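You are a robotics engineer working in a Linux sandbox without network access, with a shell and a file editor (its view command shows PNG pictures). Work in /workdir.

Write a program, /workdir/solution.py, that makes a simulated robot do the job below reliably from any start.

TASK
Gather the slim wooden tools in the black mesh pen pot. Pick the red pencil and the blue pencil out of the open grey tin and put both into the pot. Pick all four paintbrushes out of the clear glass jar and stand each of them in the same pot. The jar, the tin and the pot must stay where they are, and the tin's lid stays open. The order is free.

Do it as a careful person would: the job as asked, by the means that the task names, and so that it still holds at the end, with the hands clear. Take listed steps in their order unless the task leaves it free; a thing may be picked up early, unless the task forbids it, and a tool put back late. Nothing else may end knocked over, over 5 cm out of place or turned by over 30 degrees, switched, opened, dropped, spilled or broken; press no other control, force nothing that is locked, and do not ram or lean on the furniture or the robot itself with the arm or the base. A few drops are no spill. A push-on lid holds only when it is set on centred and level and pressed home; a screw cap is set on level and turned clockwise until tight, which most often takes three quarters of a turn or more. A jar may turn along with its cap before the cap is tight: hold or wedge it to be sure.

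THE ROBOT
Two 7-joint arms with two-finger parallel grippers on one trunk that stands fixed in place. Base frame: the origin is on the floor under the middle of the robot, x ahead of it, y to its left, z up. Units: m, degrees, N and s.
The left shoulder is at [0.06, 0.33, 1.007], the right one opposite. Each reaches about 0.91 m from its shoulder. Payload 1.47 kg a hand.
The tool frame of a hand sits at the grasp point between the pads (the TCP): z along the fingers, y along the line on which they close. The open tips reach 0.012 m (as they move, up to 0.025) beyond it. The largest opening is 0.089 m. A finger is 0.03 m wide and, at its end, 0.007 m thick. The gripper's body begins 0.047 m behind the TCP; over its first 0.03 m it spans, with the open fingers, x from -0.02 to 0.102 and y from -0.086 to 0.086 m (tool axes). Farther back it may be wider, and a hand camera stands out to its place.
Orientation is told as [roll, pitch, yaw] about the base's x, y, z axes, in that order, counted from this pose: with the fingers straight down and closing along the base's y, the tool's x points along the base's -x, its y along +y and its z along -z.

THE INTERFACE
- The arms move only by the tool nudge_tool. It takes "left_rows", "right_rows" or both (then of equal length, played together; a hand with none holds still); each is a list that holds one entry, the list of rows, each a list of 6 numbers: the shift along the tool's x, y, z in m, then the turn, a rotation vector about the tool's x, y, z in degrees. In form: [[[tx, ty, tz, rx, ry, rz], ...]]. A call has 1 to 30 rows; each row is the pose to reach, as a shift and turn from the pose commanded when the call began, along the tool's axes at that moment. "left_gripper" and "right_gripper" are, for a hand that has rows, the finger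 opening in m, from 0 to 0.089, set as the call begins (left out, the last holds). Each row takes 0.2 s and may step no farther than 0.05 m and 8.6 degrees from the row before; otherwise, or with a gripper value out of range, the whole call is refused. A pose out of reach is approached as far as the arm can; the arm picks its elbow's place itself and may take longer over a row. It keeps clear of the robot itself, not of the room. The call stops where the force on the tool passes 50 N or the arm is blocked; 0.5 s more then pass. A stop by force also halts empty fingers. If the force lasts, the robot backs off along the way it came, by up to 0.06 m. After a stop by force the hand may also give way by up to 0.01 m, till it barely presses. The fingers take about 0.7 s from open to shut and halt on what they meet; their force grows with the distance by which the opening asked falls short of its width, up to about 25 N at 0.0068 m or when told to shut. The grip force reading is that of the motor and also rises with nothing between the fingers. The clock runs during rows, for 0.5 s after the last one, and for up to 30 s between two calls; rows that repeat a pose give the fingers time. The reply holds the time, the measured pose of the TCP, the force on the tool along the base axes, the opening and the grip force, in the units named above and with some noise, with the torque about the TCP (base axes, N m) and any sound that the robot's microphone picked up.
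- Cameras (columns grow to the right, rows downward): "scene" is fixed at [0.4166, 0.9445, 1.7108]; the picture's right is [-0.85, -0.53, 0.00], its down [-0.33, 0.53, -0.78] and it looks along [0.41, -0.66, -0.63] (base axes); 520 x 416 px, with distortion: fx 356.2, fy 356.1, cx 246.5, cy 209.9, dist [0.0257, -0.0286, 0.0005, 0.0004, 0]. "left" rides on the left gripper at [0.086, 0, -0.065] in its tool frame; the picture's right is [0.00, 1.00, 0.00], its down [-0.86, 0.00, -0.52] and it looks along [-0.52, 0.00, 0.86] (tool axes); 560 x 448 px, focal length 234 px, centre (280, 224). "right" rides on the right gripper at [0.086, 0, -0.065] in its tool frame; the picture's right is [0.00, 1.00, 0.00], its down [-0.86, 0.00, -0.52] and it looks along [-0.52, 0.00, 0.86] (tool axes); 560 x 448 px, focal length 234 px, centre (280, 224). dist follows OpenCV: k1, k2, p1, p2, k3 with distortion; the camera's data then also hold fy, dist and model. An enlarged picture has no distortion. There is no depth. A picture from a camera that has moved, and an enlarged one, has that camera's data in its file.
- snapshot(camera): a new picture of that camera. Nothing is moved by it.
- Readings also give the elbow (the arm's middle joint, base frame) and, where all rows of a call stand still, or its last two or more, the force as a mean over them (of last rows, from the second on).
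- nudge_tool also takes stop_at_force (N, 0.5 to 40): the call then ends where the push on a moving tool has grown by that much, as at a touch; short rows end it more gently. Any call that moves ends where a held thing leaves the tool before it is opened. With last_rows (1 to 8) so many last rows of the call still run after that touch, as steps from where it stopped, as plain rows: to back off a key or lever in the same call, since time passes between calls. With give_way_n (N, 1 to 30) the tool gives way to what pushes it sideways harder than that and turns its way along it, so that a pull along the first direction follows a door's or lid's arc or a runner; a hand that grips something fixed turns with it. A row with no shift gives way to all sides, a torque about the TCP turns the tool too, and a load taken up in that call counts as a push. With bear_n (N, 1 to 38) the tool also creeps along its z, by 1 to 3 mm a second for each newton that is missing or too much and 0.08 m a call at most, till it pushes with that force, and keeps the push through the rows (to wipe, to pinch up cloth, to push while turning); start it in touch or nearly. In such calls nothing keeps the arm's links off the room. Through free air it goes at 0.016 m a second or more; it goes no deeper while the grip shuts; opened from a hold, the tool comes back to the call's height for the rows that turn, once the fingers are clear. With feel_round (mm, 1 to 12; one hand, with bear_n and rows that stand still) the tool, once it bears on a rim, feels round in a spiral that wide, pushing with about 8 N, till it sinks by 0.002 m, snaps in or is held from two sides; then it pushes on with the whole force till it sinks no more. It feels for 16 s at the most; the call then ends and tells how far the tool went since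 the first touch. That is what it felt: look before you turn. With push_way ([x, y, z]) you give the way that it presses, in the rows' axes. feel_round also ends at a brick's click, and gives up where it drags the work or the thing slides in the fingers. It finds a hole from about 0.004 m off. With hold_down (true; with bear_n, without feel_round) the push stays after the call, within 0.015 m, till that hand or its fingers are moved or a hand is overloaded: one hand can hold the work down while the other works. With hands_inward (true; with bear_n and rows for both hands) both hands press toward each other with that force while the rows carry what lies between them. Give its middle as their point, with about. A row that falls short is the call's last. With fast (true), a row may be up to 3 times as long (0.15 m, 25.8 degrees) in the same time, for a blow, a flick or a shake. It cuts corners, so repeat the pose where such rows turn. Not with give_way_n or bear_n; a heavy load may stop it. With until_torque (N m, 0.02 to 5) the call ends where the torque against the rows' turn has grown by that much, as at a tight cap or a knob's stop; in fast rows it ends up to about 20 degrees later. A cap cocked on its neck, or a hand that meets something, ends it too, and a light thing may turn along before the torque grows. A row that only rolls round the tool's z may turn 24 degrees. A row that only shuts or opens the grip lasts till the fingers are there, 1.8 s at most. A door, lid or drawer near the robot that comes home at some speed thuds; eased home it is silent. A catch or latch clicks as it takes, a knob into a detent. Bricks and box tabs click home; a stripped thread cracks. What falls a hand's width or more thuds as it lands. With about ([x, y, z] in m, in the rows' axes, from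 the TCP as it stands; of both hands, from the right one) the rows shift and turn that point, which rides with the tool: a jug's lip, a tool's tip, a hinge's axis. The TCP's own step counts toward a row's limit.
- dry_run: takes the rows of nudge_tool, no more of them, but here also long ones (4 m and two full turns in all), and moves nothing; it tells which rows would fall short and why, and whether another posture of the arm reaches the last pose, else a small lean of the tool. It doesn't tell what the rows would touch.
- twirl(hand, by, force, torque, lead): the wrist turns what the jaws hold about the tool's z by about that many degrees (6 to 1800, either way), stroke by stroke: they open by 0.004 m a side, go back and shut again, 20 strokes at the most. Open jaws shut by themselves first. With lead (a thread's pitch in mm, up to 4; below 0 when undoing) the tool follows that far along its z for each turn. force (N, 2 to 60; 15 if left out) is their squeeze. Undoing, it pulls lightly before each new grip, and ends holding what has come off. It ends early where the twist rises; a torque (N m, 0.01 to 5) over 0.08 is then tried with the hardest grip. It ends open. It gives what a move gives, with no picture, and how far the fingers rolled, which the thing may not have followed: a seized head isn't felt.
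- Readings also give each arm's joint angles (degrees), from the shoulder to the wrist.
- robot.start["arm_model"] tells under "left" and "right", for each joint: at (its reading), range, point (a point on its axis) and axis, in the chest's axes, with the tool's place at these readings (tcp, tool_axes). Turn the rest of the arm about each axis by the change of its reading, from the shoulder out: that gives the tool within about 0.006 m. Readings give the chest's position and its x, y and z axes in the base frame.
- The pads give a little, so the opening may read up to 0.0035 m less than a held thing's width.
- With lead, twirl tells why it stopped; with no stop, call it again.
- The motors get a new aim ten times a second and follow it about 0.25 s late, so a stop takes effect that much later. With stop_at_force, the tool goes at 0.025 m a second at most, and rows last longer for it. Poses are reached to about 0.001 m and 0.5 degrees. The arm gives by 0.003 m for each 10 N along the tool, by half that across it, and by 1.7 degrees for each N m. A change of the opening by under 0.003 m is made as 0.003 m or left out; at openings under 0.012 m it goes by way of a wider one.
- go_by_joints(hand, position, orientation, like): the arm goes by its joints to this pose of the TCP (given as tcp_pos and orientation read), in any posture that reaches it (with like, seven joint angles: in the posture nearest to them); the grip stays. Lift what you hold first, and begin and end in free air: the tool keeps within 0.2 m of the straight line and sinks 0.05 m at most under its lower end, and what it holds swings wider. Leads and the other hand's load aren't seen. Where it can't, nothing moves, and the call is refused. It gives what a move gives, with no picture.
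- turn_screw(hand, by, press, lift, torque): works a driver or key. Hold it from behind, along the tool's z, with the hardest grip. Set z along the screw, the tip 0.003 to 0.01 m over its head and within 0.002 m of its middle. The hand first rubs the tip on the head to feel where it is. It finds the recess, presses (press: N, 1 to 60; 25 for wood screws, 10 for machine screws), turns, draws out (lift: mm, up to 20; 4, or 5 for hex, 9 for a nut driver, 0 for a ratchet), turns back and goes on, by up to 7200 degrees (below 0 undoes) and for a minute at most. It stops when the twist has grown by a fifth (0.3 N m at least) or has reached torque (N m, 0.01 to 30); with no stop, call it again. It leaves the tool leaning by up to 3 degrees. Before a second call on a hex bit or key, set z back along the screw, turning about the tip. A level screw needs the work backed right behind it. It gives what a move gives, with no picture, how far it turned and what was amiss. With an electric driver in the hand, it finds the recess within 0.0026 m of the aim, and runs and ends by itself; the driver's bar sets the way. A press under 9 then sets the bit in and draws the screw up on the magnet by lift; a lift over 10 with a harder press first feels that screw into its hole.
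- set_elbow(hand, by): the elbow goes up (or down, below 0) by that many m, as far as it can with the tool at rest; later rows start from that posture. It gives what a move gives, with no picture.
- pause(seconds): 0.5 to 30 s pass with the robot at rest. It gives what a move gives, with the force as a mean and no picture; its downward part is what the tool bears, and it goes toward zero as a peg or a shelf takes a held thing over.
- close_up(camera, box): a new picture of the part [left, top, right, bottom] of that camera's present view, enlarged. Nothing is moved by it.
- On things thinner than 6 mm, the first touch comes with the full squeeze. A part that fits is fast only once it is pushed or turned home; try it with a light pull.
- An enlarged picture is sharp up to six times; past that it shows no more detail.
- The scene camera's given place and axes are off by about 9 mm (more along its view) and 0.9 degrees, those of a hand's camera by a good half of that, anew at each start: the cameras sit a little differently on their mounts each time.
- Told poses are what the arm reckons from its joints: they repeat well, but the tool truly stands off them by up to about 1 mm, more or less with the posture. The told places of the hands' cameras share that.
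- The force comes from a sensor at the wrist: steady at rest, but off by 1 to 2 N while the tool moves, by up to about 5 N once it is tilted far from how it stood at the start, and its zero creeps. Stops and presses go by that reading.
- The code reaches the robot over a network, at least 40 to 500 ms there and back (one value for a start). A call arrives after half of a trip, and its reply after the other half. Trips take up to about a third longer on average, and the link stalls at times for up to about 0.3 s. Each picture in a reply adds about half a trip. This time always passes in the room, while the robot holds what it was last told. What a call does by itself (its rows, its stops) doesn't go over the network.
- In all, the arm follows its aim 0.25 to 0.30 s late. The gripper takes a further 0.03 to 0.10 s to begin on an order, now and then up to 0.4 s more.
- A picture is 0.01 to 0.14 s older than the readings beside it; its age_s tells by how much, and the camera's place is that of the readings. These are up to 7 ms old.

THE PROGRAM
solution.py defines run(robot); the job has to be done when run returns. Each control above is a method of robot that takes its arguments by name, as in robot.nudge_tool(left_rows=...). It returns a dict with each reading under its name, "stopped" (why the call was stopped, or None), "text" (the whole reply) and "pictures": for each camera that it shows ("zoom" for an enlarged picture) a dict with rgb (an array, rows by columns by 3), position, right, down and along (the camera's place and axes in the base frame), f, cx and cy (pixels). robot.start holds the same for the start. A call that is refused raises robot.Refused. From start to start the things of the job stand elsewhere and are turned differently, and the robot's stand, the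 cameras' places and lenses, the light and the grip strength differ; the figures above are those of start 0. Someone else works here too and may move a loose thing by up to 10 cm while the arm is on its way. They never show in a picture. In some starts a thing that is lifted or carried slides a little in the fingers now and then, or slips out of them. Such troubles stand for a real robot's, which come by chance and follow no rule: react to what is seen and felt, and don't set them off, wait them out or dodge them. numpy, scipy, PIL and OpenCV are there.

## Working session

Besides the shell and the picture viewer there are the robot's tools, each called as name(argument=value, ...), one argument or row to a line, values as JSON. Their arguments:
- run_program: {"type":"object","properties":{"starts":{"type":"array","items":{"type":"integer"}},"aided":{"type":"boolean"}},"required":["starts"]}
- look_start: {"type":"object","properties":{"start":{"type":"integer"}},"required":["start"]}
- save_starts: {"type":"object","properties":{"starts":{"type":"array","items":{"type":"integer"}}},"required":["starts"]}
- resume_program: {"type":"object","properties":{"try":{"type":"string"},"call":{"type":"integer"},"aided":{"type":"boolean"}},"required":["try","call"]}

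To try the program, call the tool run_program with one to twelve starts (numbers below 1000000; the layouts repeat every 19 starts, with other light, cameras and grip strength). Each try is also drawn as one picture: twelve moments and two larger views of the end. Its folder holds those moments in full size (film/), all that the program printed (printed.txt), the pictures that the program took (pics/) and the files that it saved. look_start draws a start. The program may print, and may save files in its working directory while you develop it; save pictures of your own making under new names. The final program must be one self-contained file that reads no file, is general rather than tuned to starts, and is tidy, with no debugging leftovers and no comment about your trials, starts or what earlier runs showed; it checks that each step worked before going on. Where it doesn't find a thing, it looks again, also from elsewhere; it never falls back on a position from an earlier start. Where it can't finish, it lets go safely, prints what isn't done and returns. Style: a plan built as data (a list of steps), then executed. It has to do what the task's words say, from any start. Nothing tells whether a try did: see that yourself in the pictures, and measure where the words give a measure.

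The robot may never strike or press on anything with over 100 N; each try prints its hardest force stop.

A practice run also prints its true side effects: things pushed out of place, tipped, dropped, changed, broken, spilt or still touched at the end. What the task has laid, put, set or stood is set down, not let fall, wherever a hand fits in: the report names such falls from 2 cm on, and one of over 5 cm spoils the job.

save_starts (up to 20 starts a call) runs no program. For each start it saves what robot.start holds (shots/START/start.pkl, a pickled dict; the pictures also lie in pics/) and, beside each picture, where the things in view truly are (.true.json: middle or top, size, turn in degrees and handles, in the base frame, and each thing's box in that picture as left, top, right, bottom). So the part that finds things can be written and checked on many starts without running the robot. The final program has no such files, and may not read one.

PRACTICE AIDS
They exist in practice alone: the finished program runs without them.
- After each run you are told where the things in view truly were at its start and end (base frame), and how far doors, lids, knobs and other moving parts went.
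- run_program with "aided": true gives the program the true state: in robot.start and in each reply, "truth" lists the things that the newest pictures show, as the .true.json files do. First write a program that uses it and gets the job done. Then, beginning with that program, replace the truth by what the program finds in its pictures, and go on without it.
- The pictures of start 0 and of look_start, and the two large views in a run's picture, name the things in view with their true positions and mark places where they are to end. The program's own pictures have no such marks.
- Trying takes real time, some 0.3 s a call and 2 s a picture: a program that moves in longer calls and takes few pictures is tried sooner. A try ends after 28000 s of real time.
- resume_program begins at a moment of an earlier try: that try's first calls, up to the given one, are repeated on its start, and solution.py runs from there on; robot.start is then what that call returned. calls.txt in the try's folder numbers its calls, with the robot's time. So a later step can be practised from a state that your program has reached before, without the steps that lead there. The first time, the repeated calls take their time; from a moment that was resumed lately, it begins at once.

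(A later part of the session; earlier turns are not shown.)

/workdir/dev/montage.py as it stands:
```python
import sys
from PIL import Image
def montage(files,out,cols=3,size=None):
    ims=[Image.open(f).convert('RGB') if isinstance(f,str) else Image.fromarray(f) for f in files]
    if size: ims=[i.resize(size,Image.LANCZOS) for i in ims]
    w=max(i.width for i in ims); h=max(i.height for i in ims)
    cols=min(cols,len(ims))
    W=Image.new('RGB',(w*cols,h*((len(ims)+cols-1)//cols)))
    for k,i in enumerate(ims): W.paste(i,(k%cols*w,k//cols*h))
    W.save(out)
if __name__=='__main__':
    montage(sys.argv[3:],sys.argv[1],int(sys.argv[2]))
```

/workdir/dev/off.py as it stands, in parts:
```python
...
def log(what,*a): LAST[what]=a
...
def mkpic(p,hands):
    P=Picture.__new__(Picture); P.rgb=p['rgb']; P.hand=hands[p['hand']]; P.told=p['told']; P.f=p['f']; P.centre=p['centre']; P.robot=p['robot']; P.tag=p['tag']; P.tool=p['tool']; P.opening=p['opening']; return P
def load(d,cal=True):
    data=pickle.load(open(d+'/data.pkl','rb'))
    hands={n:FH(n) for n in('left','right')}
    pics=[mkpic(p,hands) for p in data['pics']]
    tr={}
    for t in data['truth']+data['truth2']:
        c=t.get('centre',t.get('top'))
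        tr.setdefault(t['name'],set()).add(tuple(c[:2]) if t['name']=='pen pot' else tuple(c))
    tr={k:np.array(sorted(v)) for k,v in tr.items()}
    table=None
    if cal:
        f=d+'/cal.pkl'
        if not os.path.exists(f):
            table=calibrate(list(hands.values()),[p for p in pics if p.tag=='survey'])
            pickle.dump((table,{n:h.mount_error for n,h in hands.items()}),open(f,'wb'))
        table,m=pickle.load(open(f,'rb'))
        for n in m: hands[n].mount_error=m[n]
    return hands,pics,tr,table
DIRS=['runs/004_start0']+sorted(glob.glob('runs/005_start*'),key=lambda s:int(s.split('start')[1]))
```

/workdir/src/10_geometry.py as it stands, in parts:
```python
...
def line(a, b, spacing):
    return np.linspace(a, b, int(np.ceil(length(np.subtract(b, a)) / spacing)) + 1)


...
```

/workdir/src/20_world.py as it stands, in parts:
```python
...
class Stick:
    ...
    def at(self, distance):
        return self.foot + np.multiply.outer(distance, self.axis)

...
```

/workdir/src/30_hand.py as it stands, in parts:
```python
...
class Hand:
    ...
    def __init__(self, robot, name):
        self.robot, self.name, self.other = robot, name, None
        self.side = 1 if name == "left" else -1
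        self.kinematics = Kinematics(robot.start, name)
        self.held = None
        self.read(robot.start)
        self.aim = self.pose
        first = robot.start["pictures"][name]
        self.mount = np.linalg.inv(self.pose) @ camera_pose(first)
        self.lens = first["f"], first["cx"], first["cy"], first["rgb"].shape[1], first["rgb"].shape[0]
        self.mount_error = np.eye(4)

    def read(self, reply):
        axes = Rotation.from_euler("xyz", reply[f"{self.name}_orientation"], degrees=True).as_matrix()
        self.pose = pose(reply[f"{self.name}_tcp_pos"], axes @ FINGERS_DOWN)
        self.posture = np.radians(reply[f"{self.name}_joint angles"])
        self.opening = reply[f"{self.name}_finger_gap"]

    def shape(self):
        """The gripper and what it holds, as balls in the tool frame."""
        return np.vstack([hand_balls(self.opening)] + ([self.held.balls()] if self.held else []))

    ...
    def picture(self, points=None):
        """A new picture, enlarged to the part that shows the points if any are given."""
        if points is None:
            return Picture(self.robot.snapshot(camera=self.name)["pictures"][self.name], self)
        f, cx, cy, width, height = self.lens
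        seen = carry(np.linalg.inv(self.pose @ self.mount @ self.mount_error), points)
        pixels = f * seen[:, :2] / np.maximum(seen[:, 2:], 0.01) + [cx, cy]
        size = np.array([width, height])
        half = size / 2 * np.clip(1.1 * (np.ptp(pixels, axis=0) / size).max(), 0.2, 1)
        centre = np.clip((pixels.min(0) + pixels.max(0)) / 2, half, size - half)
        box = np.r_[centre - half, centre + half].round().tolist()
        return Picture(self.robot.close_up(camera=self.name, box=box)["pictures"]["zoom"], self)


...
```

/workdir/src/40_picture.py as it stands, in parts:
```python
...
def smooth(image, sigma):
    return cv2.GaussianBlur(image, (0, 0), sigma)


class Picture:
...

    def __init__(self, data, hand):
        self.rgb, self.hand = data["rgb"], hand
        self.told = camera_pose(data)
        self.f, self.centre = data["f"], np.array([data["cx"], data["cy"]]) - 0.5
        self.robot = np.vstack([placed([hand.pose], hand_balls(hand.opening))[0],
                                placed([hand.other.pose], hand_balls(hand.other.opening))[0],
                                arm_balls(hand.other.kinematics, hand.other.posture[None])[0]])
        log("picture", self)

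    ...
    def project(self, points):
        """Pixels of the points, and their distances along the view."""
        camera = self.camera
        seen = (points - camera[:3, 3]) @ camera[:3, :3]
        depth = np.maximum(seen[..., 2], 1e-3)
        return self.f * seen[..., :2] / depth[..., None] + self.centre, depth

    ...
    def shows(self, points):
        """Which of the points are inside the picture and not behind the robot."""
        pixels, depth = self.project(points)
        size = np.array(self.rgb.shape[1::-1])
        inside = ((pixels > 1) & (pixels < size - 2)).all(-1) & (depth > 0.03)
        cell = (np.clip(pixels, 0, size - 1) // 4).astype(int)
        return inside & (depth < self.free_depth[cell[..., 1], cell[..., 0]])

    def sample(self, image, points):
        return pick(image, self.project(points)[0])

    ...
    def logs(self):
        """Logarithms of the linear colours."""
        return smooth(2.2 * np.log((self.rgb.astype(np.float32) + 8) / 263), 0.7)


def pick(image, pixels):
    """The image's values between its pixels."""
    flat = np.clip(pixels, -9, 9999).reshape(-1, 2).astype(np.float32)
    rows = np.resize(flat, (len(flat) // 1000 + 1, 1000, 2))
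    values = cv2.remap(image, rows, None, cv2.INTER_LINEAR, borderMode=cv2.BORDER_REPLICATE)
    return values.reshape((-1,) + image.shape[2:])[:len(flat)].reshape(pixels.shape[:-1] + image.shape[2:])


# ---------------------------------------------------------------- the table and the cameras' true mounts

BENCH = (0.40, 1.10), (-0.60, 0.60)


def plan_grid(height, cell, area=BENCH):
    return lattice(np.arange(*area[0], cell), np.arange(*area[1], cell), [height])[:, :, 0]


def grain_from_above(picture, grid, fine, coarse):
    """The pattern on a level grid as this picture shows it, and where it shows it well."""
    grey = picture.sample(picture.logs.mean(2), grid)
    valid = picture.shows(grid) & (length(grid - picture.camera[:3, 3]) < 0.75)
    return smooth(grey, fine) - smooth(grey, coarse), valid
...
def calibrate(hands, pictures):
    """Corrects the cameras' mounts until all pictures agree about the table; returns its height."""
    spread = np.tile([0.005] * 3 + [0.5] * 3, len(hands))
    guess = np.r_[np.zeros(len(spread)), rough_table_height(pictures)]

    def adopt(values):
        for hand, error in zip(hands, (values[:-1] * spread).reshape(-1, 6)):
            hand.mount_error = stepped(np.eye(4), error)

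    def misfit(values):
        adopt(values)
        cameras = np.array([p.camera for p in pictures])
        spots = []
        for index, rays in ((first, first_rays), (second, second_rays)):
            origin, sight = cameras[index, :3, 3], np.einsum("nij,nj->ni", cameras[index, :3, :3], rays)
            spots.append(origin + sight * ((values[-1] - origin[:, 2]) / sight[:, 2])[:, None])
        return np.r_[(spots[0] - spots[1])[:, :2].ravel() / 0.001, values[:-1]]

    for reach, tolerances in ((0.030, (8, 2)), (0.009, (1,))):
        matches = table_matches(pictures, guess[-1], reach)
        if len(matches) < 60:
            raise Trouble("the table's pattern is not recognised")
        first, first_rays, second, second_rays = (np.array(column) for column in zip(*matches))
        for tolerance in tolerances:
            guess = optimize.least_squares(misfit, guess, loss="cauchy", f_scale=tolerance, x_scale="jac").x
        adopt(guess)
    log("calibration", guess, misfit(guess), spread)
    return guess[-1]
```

View /workdir/dev/m.png

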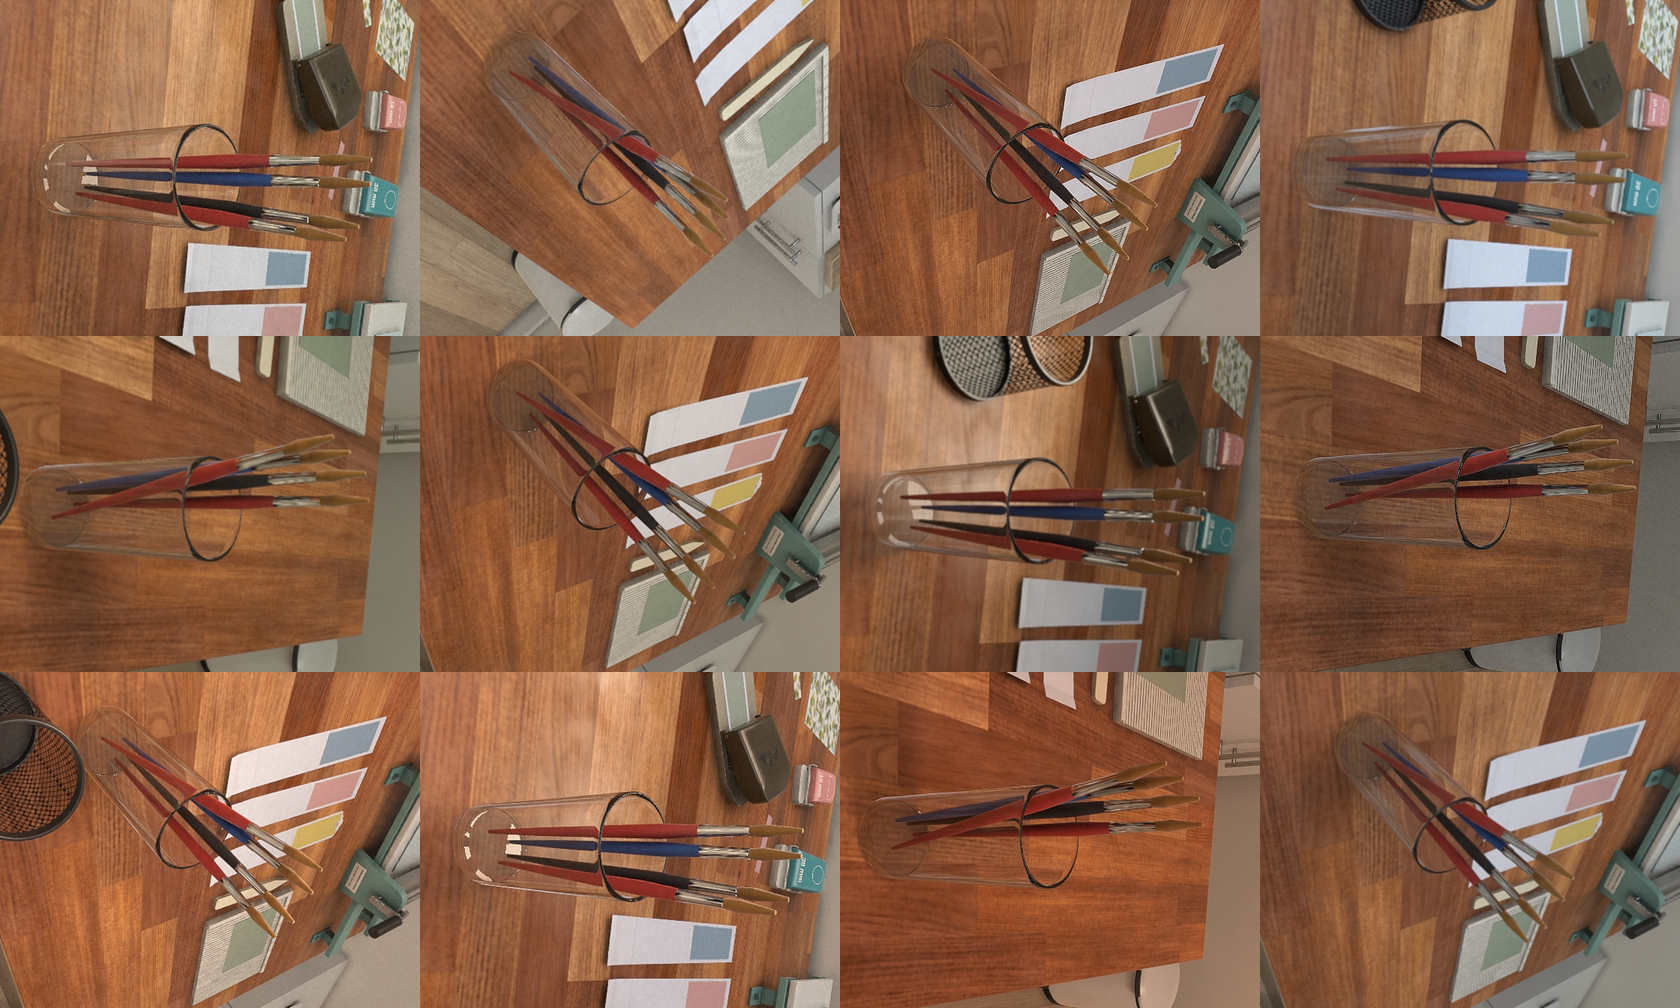

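```bash
cd /workdir; cat > dev/t_v.py <<'EOF'
exec(open('/workdir/dev/off.py').read())
import matplotlib
EOF
python3 dev/t_v.py 2>&1 | tail -1; cat > dev/t_v.py <<'EOF'
exec(open('/workdir/dev/off.py').read())
def chroma(p):
    L=p.logs; return np.dstack([L[...,0]-L[...,1],L[...,1]-L[...,2],L.mean(2)])
ims=[]
for k,d in enumerate(DIRS):
    hands,pics,tr,table=load(d)
    out=[]
    for p in pics:
        g=plan_grid(table,0.01,((0.55,0.85),(-0.45,0.45))); c=p.sample(chroma(p),g)[p.shows(g)]
        m=np.median(c,0); p.ref=m
        out.append(m)
    out=np.array(out)
    print(d[-7:],'L',out[[0,2,4,13,14,16]].T.round(2).tolist(),'R',out[[5,7,9,10,11,12]].T.round(2).tolist())
    if k in (11,7,8):
        for p in ([pics[13]] if k!=7 else [pics[11]]):
            c=chroma(p)-p.ref
            ims+= [cv2.applyColorMap(np.clip(128+c[...,i]*64,0,255).astype(np.uint8),cv2.COLORMAP_TURBO)[...,::-1].copy() for i in range(3)]
montage(ims,'dev/m.png',3,(480,384))
EOF
python3 dev/t_v.py
```

```text
ModuleNotFoundError: No module named 'matplotlib'
_start0 L [[0.8299999833106995, 0.8600000143051147, 0.8500000238418579, 0.9599999785423279, 0.9300000071525574, 0.7200000286102295], [0.8500000238418579, 0.8600000143051147, 0.8500000238418579, 0.8399999737739563, 0.8199999928474426, 0.6000000238418579], [-1.649999976158142, -1.7300000190734863, -1.7200000286102295, -2.2300000190734863, -2.009999990463257, -1.8799999952316284]] R [[0.699999988079071, 0.7799999713897705, 0.7099999785423279, 0.699999988079071, 0.6000000238418579, 0.7699999809265137], [0.7099999785423279, 0.7300000190734863, 0.699999988079071, 0.699999988079071, 0.6399999856948853, 0.7599999904632568], [-2.0, -2.3399999141693115, -2.1600000858306885, -2.0999999046325684, -1.6699999570846558, -2.0299999713897705]]
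_start1 L [[0.7900000214576721, 0.8600000143051147, 0.8299999833106995, 1.0299999713897705, 0.949999988079071, 0.05000000074505806], [0.7900000214576721, 0.8500000238418579, 0.8600000143051147, 0.8600000143051147, 0.8600000143051147, 0.07999999821186066], [-1.8600000143051147, -2.0799999237060547, -2.0299999713897705, -2.309999942779541, -2.240000009536743, -1.7899999618530273]] R [[0.8199999928474426, 0.8299999833106995, 0.7900000214576721, 0.7900000214576721, 0.7200000286102295, 0.9100000262260437], [0.7900000214576721, 0.800000011920929, 0.7799999713897705, 0.7400000095367432, 0.7200000286102295, 0.8199999928474426], [-2.130000114440918, -2.059999942779541, -1.75, -1.9700000286102295, -1.659999966621399, -2.180000066757202]]
_start2 L [[0.6800000071525574, 0.7300000190734863, 0.7300000190734863, 0.9100000262260437, 0.8100000023841858, -0.029999999329447746], [0.6100000143051147, 0.699999988079071, 0.7099999785423279, 0.7099999785423279, 0.7200000286102295, -0.019999999552965164], [-2.180000066757202, -1.8899999856948853, -1.9600000381469727, -2.1600000858306885, -2.309999942779541, -1.899999976158142]] R [[0.7799999713897705, 0.7799999713897705, 0.7599999904632568, 0.7400000095367432, 0.6700000166893005, 0.8700000047683716], [0.7799999713897705, 0.800000011920929, 0.7699999809265137, 0.7400000095367432, 0.7200000286102295, 0.8399999737739563], [-1.9700000286102295, -2.2100000381469727, -2.069999933242798, -2.319999933242798, -1.9199999570846558, -2.380000114440918]]
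_start3 L [[0.8299999833106995, 0.8999999761581421, 0.8999999761581421, 1.0299999713897705, 0.9599999785423279, 0.49000000953674316], [0.7599999904632568, 0.8199999928474426, 0.800000011920929, 0.8199999928474426, 0.8199999928474426, 0.25], [-2.4600000381469727, -2.630000114440918, -2.4100000858306885, -2.7899999618530273, -2.5999999046325684, -2.299999952316284]] R [[0.949999988079071, 0.9800000190734863, 0.9300000071525574, 0.8899999856948853, 0.8100000023841858, 1.0199999809265137], [0.7400000095367432, 0.7599999904632568, 0.7400000095367432, 0.6800000071525574, 0.6800000071525574, 0.800000011920929], [-2.490000009536743, -2.2699999809265137, -2.2799999713897705, -2.4200000762939453, -2.0999999046325684, -2.4100000858306885]]
_start4 L [[0.6800000071525574, 0.7200000286102295, 0.7099999785423279, 0.8600000143051147, 0.7599999904632568, -0.05999999865889549], [0.7099999785423279, 0.7300000190734863, 0.75, 0.7200000286102295, 0.7400000095367432, -0.03999999910593033], [-1.7699999809265137, -1.909999966621399, -1.9700000286102295, -2.2799999713897705, -2.180000066757202, -1.7300000190734863]] R [[0.6499999761581421, 0.6499999761581421, 0.6100000143051147, 0.6000000238418579, 0.6399999856948853, 0.6800000071525574], [0.6399999856948853, 0.5799999833106995, 0.6200000047683716, 0.550000011920929, 0.6299999952316284, 0.5699999928474426], [-1.9500000476837158, -1.940000057220459, -2.049999952316284, -2.2200000286102295, -2.0999999046325684, -2.009999990463257]]
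_start5 L [[0.7099999785423279, 0.800000011920929, 0.7699999809265137, 0.9900000095367432, 0.9200000166893005, 0.0], [0.7799999713897705, 0.8999999761581421, 0.8999999761581421, 0.9200000166893005, 0.9399999976158142, 0.12999999523162842], [-1.9800000190734863, -1.9500000476837158, -1.9700000286102295, -2.380000114440918, -2.380000114440918, -2.0]] R [[0.8600000143051147, 0.8999999761581421, 0.8500000238418579, 0.8500000238418579, 0.7599999904632568, 0.9800000190734863], [0.8199999928474426, 0.8700000047683716, 0.8100000023841858, 0.8199999928474426, 0.7300000190734863, 0.8799999952316284], [-1.8300000429153442, -2.109999895095825, -2.0999999046325684, -2.140000104904175, -1.600000023841858, -2.309999942779541]]
_start6 L [[0.7699999809265137, 0.8399999737739563, 0.800000011920929, 0.9399999976158142, 0.8700000047683716, -0.0], [0.800000011920929, 0.8600000143051147, 0.8600000143051147, 0.8199999928474426, 0.8500000238418579, 0.05000000074505806], [-2.059999942779541, -2.2100000381469727, -2.2200000286102295, -2.4000000953674316, -2.0799999237060547, -2.0899999141693115]] R [[0.8600000143051147, 0.8999999761581421, 0.8299999833106995, 0.8399999737739563, 0.8500000238418579, 0.8799999952316284], [0.8500000238418579, 0.8299999833106995, 0.8299999833106995, 0.8100000023841858, 0.8100000023841858, 0.7799999713897705], [-2.0, -2.0899999141693115, -2.049999952316284, -2.2100000381469727, -1.9199999570846558, -2.2799999713897705]]
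_start7 L [[0.7099999785423279, 0.8199999928474426, 0.7599999904632568, 0.9200000166893005, 0.8299999833106995, -0.0], [0.75, 0.8700000047683716, 0.8500000238418579, 0.8199999928474426, 0.8500000238418579, 0.029999999329447746], [-2.009999990463257, -1.899999976158142, -1.8300000429153442, -2.309999942779541, -2.1500000953674316, -2.25]] R [[0.7900000214576721, 0.8899999856948853, 0.7799999713897705, 0.8199999928474426, 0.6899999976158142, 0.8999999761581421], [0.7699999809265137, 0.9100000262260437, 0.800000011920929, 0.8299999833106995, 0.6200000047683716, 0.8199999928474426], [-2.059999942779541, -2.180000066757202, -1.9800000190734863, -2.4700000286102295, -2.109999895095825, -2.4200000762939453]]
_start8 L [[0.6700000166893005, 0.7599999904632568, 0.7200000286102295, 0.8799999952316284, 0.8100000023841858, -0.029999999329447746], [0.5899999737739563, 0.75, 0.7300000190734863, 0.699999988079071, 0.7599999904632568, -0.029999999329447746], [-2.180000066757202, -2.109999895095825, -2.0399999618530273, -2.609999895095825, -2.2799999713897705, -2.1700000762939453]] R [[0.75, 0.8100000023841858, 0.7300000190734863, 0.75, 0.6700000166893005, 0.8299999833106995], [0.6000000238418579, 0.7099999785423279, 0.6299999952316284, 0.6499999761581421, 0.44999998807907104, 0.6499999761581421], [-2.0999999046325684, -2.1600000858306885, -2.009999990463257, -2.190000057220459, -1.8700000047683716, -2.3399999141693115]]
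_start9 L [[0.7699999809265137, 0.8799999952316284, 0.8399999737739563, 0.9599999785423279, 0.9300000071525574, 0.7200000286102295], [0.7400000095367432, 0.800000011920929, 0.7900000214576721, 0.7799999713897705, 0.7599999904632568, 0.6600000262260437], [-1.590000033378601, -2.25, -1.5800000429153442, -2.25, -2.119999885559082, -1.6100000143051147]] R [[0.9900000095367432, 1.0299999713897705, 0.9900000095367432, 0.949999988079071, 0.8600000143051147, 1.090000033378601], [0.8299999833106995, 0.8700000047683716, 0.8399999737739563, 0.8100000023841858, 0.6899999976158142, 0.8999999761581421], [-1.6399999856948853, -1.8700000047683716, -1.850000023841858, -1.6299999952316284, -1.7400000095367432, -2.0799999237060547]]
start10 L [[0.7900000214576721, 0.8399999737739563, 0.8299999833106995, 1.0299999713897705, 0.8899999856948853, 0.07000000029802322], [0.800000011920929, 0.800000011920929, 0.8299999833106995, 0.800000011920929, 0.8299999833106995, 0.05000000074505806], [-1.3799999952316284, -1.649999976158142, -1.559999942779541, -2.0199999809265137, -1.559999942779541, -1.4199999570846558]] R [[0.8999999761581421, 0.9100000262260437, 0.8799999952316284, 0.8700000047683716, 0.8199999928474426, 1.0199999809265137], [0.7900000214576721, 0.800000011920929, 0.7900000214576721, 0.7699999809265137, 0.7099999785423279, 0.8299999833106995], [-1.659999966621399, -1.7699999809265137, -1.850000023841858, -2.0, -1.6100000143051147, -2.0399999618530273]]
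start13 L [[1.1200000047683716, 1.149999976158142, 1.1200000047683716, 1.309999942779541, 1.25, 0.36000001430511475], [0.9900000095367432, 0.9800000190734863, 1.0, 1.0099999904632568, 1.0099999904632568, 0.23999999463558197], [-2.009999990463257, -2.2799999713897705, -2.2899999618530273, -2.5799999237060547, -2.700000047683716, -2.200000047683716]] R [[0.8999999761581421, 0.8899999856948853, 0.8600000143051147, 0.8500000238418579, 0.8600000143051147, 0.9399999976158142], [0.8100000023841858, 0.7599999904632568, 0.7699999809265137, 0.699999988079071, 0.7799999713897705, 0.800000011920929], [-2.640000104904175, -2.390000104904175, -2.430000066757202, -2.8299999237060547, -2.549999952316284, -2.7899999618530273]]
start14 L [[0.8100000023841858, 0.8500000238418579, 0.8700000047683716, 0.9599999785423279, 0.8899999856948853, 0.20999999344348907], [0.6399999856948853, 0.699999988079071, 0.699999988079071, 0.7200000286102295, 0.6899999976158142, 0.03999999910593033], [-1.9800000190734863, -2.059999942779541, -2.2100000381469727, -2.299999952316284, -2.2300000190734863, -2.140000104904175]] R [[0.8500000238418579, 0.8600000143051147, 0.8299999833106995, 0.7699999809265137, 0.7300000190734863, 0.9200000166893005], [0.6499999761581421, 0.6700000166893005, 0.6399999856948853, 0.5799999833106995, 0.5799999833106995, 0.7300000190734863], [-2.0999999046325684, -2.0899999141693115, -2.0199999809265137, -2.0999999046325684, -1.940000057220459, -2.4100000858306885]]
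```

View /workdir/dev/m.png

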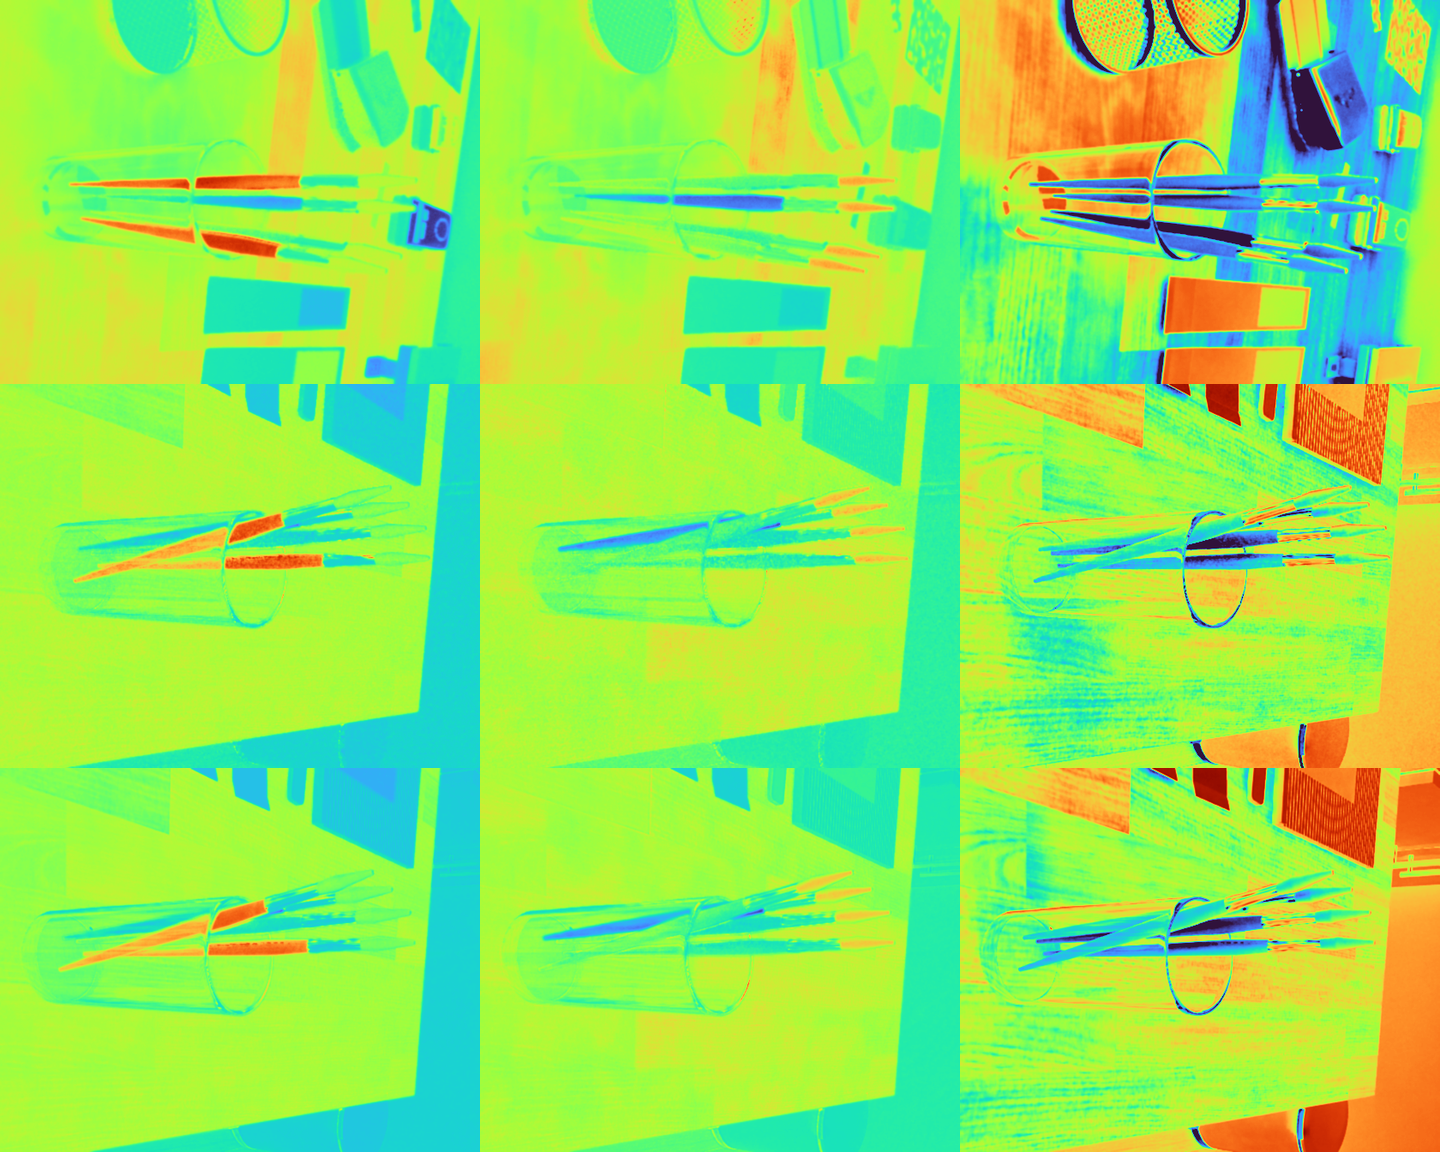

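```bash
cd /workdir; python3 - <<'EOF'
s=open('src/40_picture.py').read()
s=s.replace('''        return smooth(2.2 * np.log((self.rgb.astype(np.float32) + 8) / 263), 0.7)
''','''        return smooth(2.2 * np.log((self.rgb.astype(np.float32) + 8) / 263), 0.7)

    def thin(self, feature, low, high):
        """From 0 to 1, how far a feature stands out in lines no wider than a tool."""
        size = 2 * int(0.010 * self.f / self.range) + 3
        disc = cv2.getStructuringElement(cv2.MORPH_ELLIPSE, (size, size))
        return ramp(cv2.morphologyEx(feature, cv2.MORPH_TOPHAT, disc), low, high)

    @cached_property
    def maps(self):
        """From 0 to 1, how much each pixel looks like each material."""
        red, green, blue = np.moveaxis(self.logs - self.hand.cast, 2, 0)
        maps = {"red": self.thin(np.maximum(np.minimum(red - 2 * green + blue, red - green), 0), 0.2, 0.8),
                "blue": self.thin(np.maximum(np.minimum(blue - green, blue - red), 0), 0.1, 0.5),
                "dark": self.thin(-red, 0.4, 1.4),
                "bristle": self.thin(np.maximum(2 * green - red - blue, 0), 0.15, 0.6),
                "grey": 1 - ramp(np.abs(red - green) + np.abs(green - blue), 0.5, 1.0)}
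        maps["black"] = maps["dark"] * (1 - maps["blue"]) * (1 - maps["red"]) * (1 - ramp(red - blue, 0.9, 1.5))
        return maps


def ramp(values, low, high):
    return np.clip((values - low) / (high - low), 0, 1)
''')
s=s.replace('''    def __init__(self, data, hand):
        self.rgb, self.hand = data["rgb"], hand
''','''    def __init__(self, data, hand, distance):
        self.rgb, self.hand, self.range = data["rgb"], hand, distance
''')
s=s.replace('''[0.005] * 3 + [0.5] * 3''','''[0.004, 0.004, 0.008] + [0.5] * 3''')
s+='''

def colour_cast(pictures, table):
    """The tint of a camera, from how the table's wood looks in its pictures."""
    grid = plan_grid(table, 0.01, ((0.55, 0.85), (-0.45, 0.45)))
    red, green, blue = np.vstack([p.sample(p.logs, grid)[p.shows(grid)] for p in pictures]).T
    return np.float32([np.median(red - green) - WOOD_TINT, 0, WOOD_TINT - np.median(green - blue)])
'''
s=s.replace('''BENCH = (0.40, 1.10), (-0.60, 0.60)
''','''BENCH = (0.40, 1.10), (-0.60, 0.60)
WOOD_TINT = 0.8
''')
open('src/40_picture.py','w').write(s)
s=open('src/30_hand.py').read()
s=s.replace('''["pictures"][self.name], self)''','''["pictures"][self.name], self, 0.4)''')
s=s.replace('''["pictures"]["zoom"], self)''','''["pictures"]["zoom"], self, seen[:, 2].mean())''')
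s=s.replace('''        self.mount_error = np.eye(4)
''','''        self.mount_error, self.cast = np.eye(4), np.zeros(3, np.float32)
''')
open('src/30_hand.py','w').write(s)
s=open('dev/off.py').read()
s=s.replace("P.tag=p['tag'];","P.tag=p['tag']; P.range=p.get('range',0.4 if p['tag']=='survey' else 0.35);")
s=s.replace("    return hands,pics,tr,table","        for n,h in hands.items(): h.cast=colour_cast([p for p in pics if p.tag=='survey' and p.hand is h],table)\n    return hands,pics,tr,table")
s+='''
def draw(p,sticks=(),pts=None,im=None):
    im=p.rgb.copy() if im is None else im
    for s in sticks:
        col={'red':(255,0,255),'blue':(0,255,255),'black':(255,255,0)}[s.colour]
        uv=p.project(s.at(np.array([0,s.kind.paint[0],s.kind.paint[1],s.kind.length])))[0]
        uv=np.clip(uv,-2000,2000)
        cv2.line(im,tuple((uv[0]*16).astype(int)),tuple((uv[3]*16).astype(int)),col,1,cv2.LINE_AA,4)
        for q in uv: cv2.circle(im,tuple((q*16).astype(int)),40,col,1,cv2.LINE_AA,4)
    if pts is not None:
        for q in p.project(pts)[0].reshape(-1,2):
            if 0<=q[0]<im.shape[1]-1 and 0<=q[1]<im.shape[0]-1: im[int(q[1]+.5),int(q[0]+.5)]=(0,255,0)
    return im
def mapim(p):
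    m=p.maps; im=np.dstack([m['red']+m['bristle'],m['black']+m['bristle'],m['blue']]); return (np.clip(im+0.15*m['grey'][...,None],0,1)*255).astype(np.uint8)
'''
open('dev/off.py','w').write(s)
EOF
cat > dev/t_v.py <<'EOF'
exec(open('/workdir/dev/off.py').read())
ims=[]
for k,i in ((8,11),(11,13),(7,11),(0,17),(11,16),(4,15),(0,4),(11,9),(8,7)):
    hands,pics,tr,table=load(DIRS[k]); ims.append(mapim(pics[i]))
montage(ims,'dev/m.png',3,(480,384))
EOF
python3 dev/t_v.py
```

```text
(no output)
```

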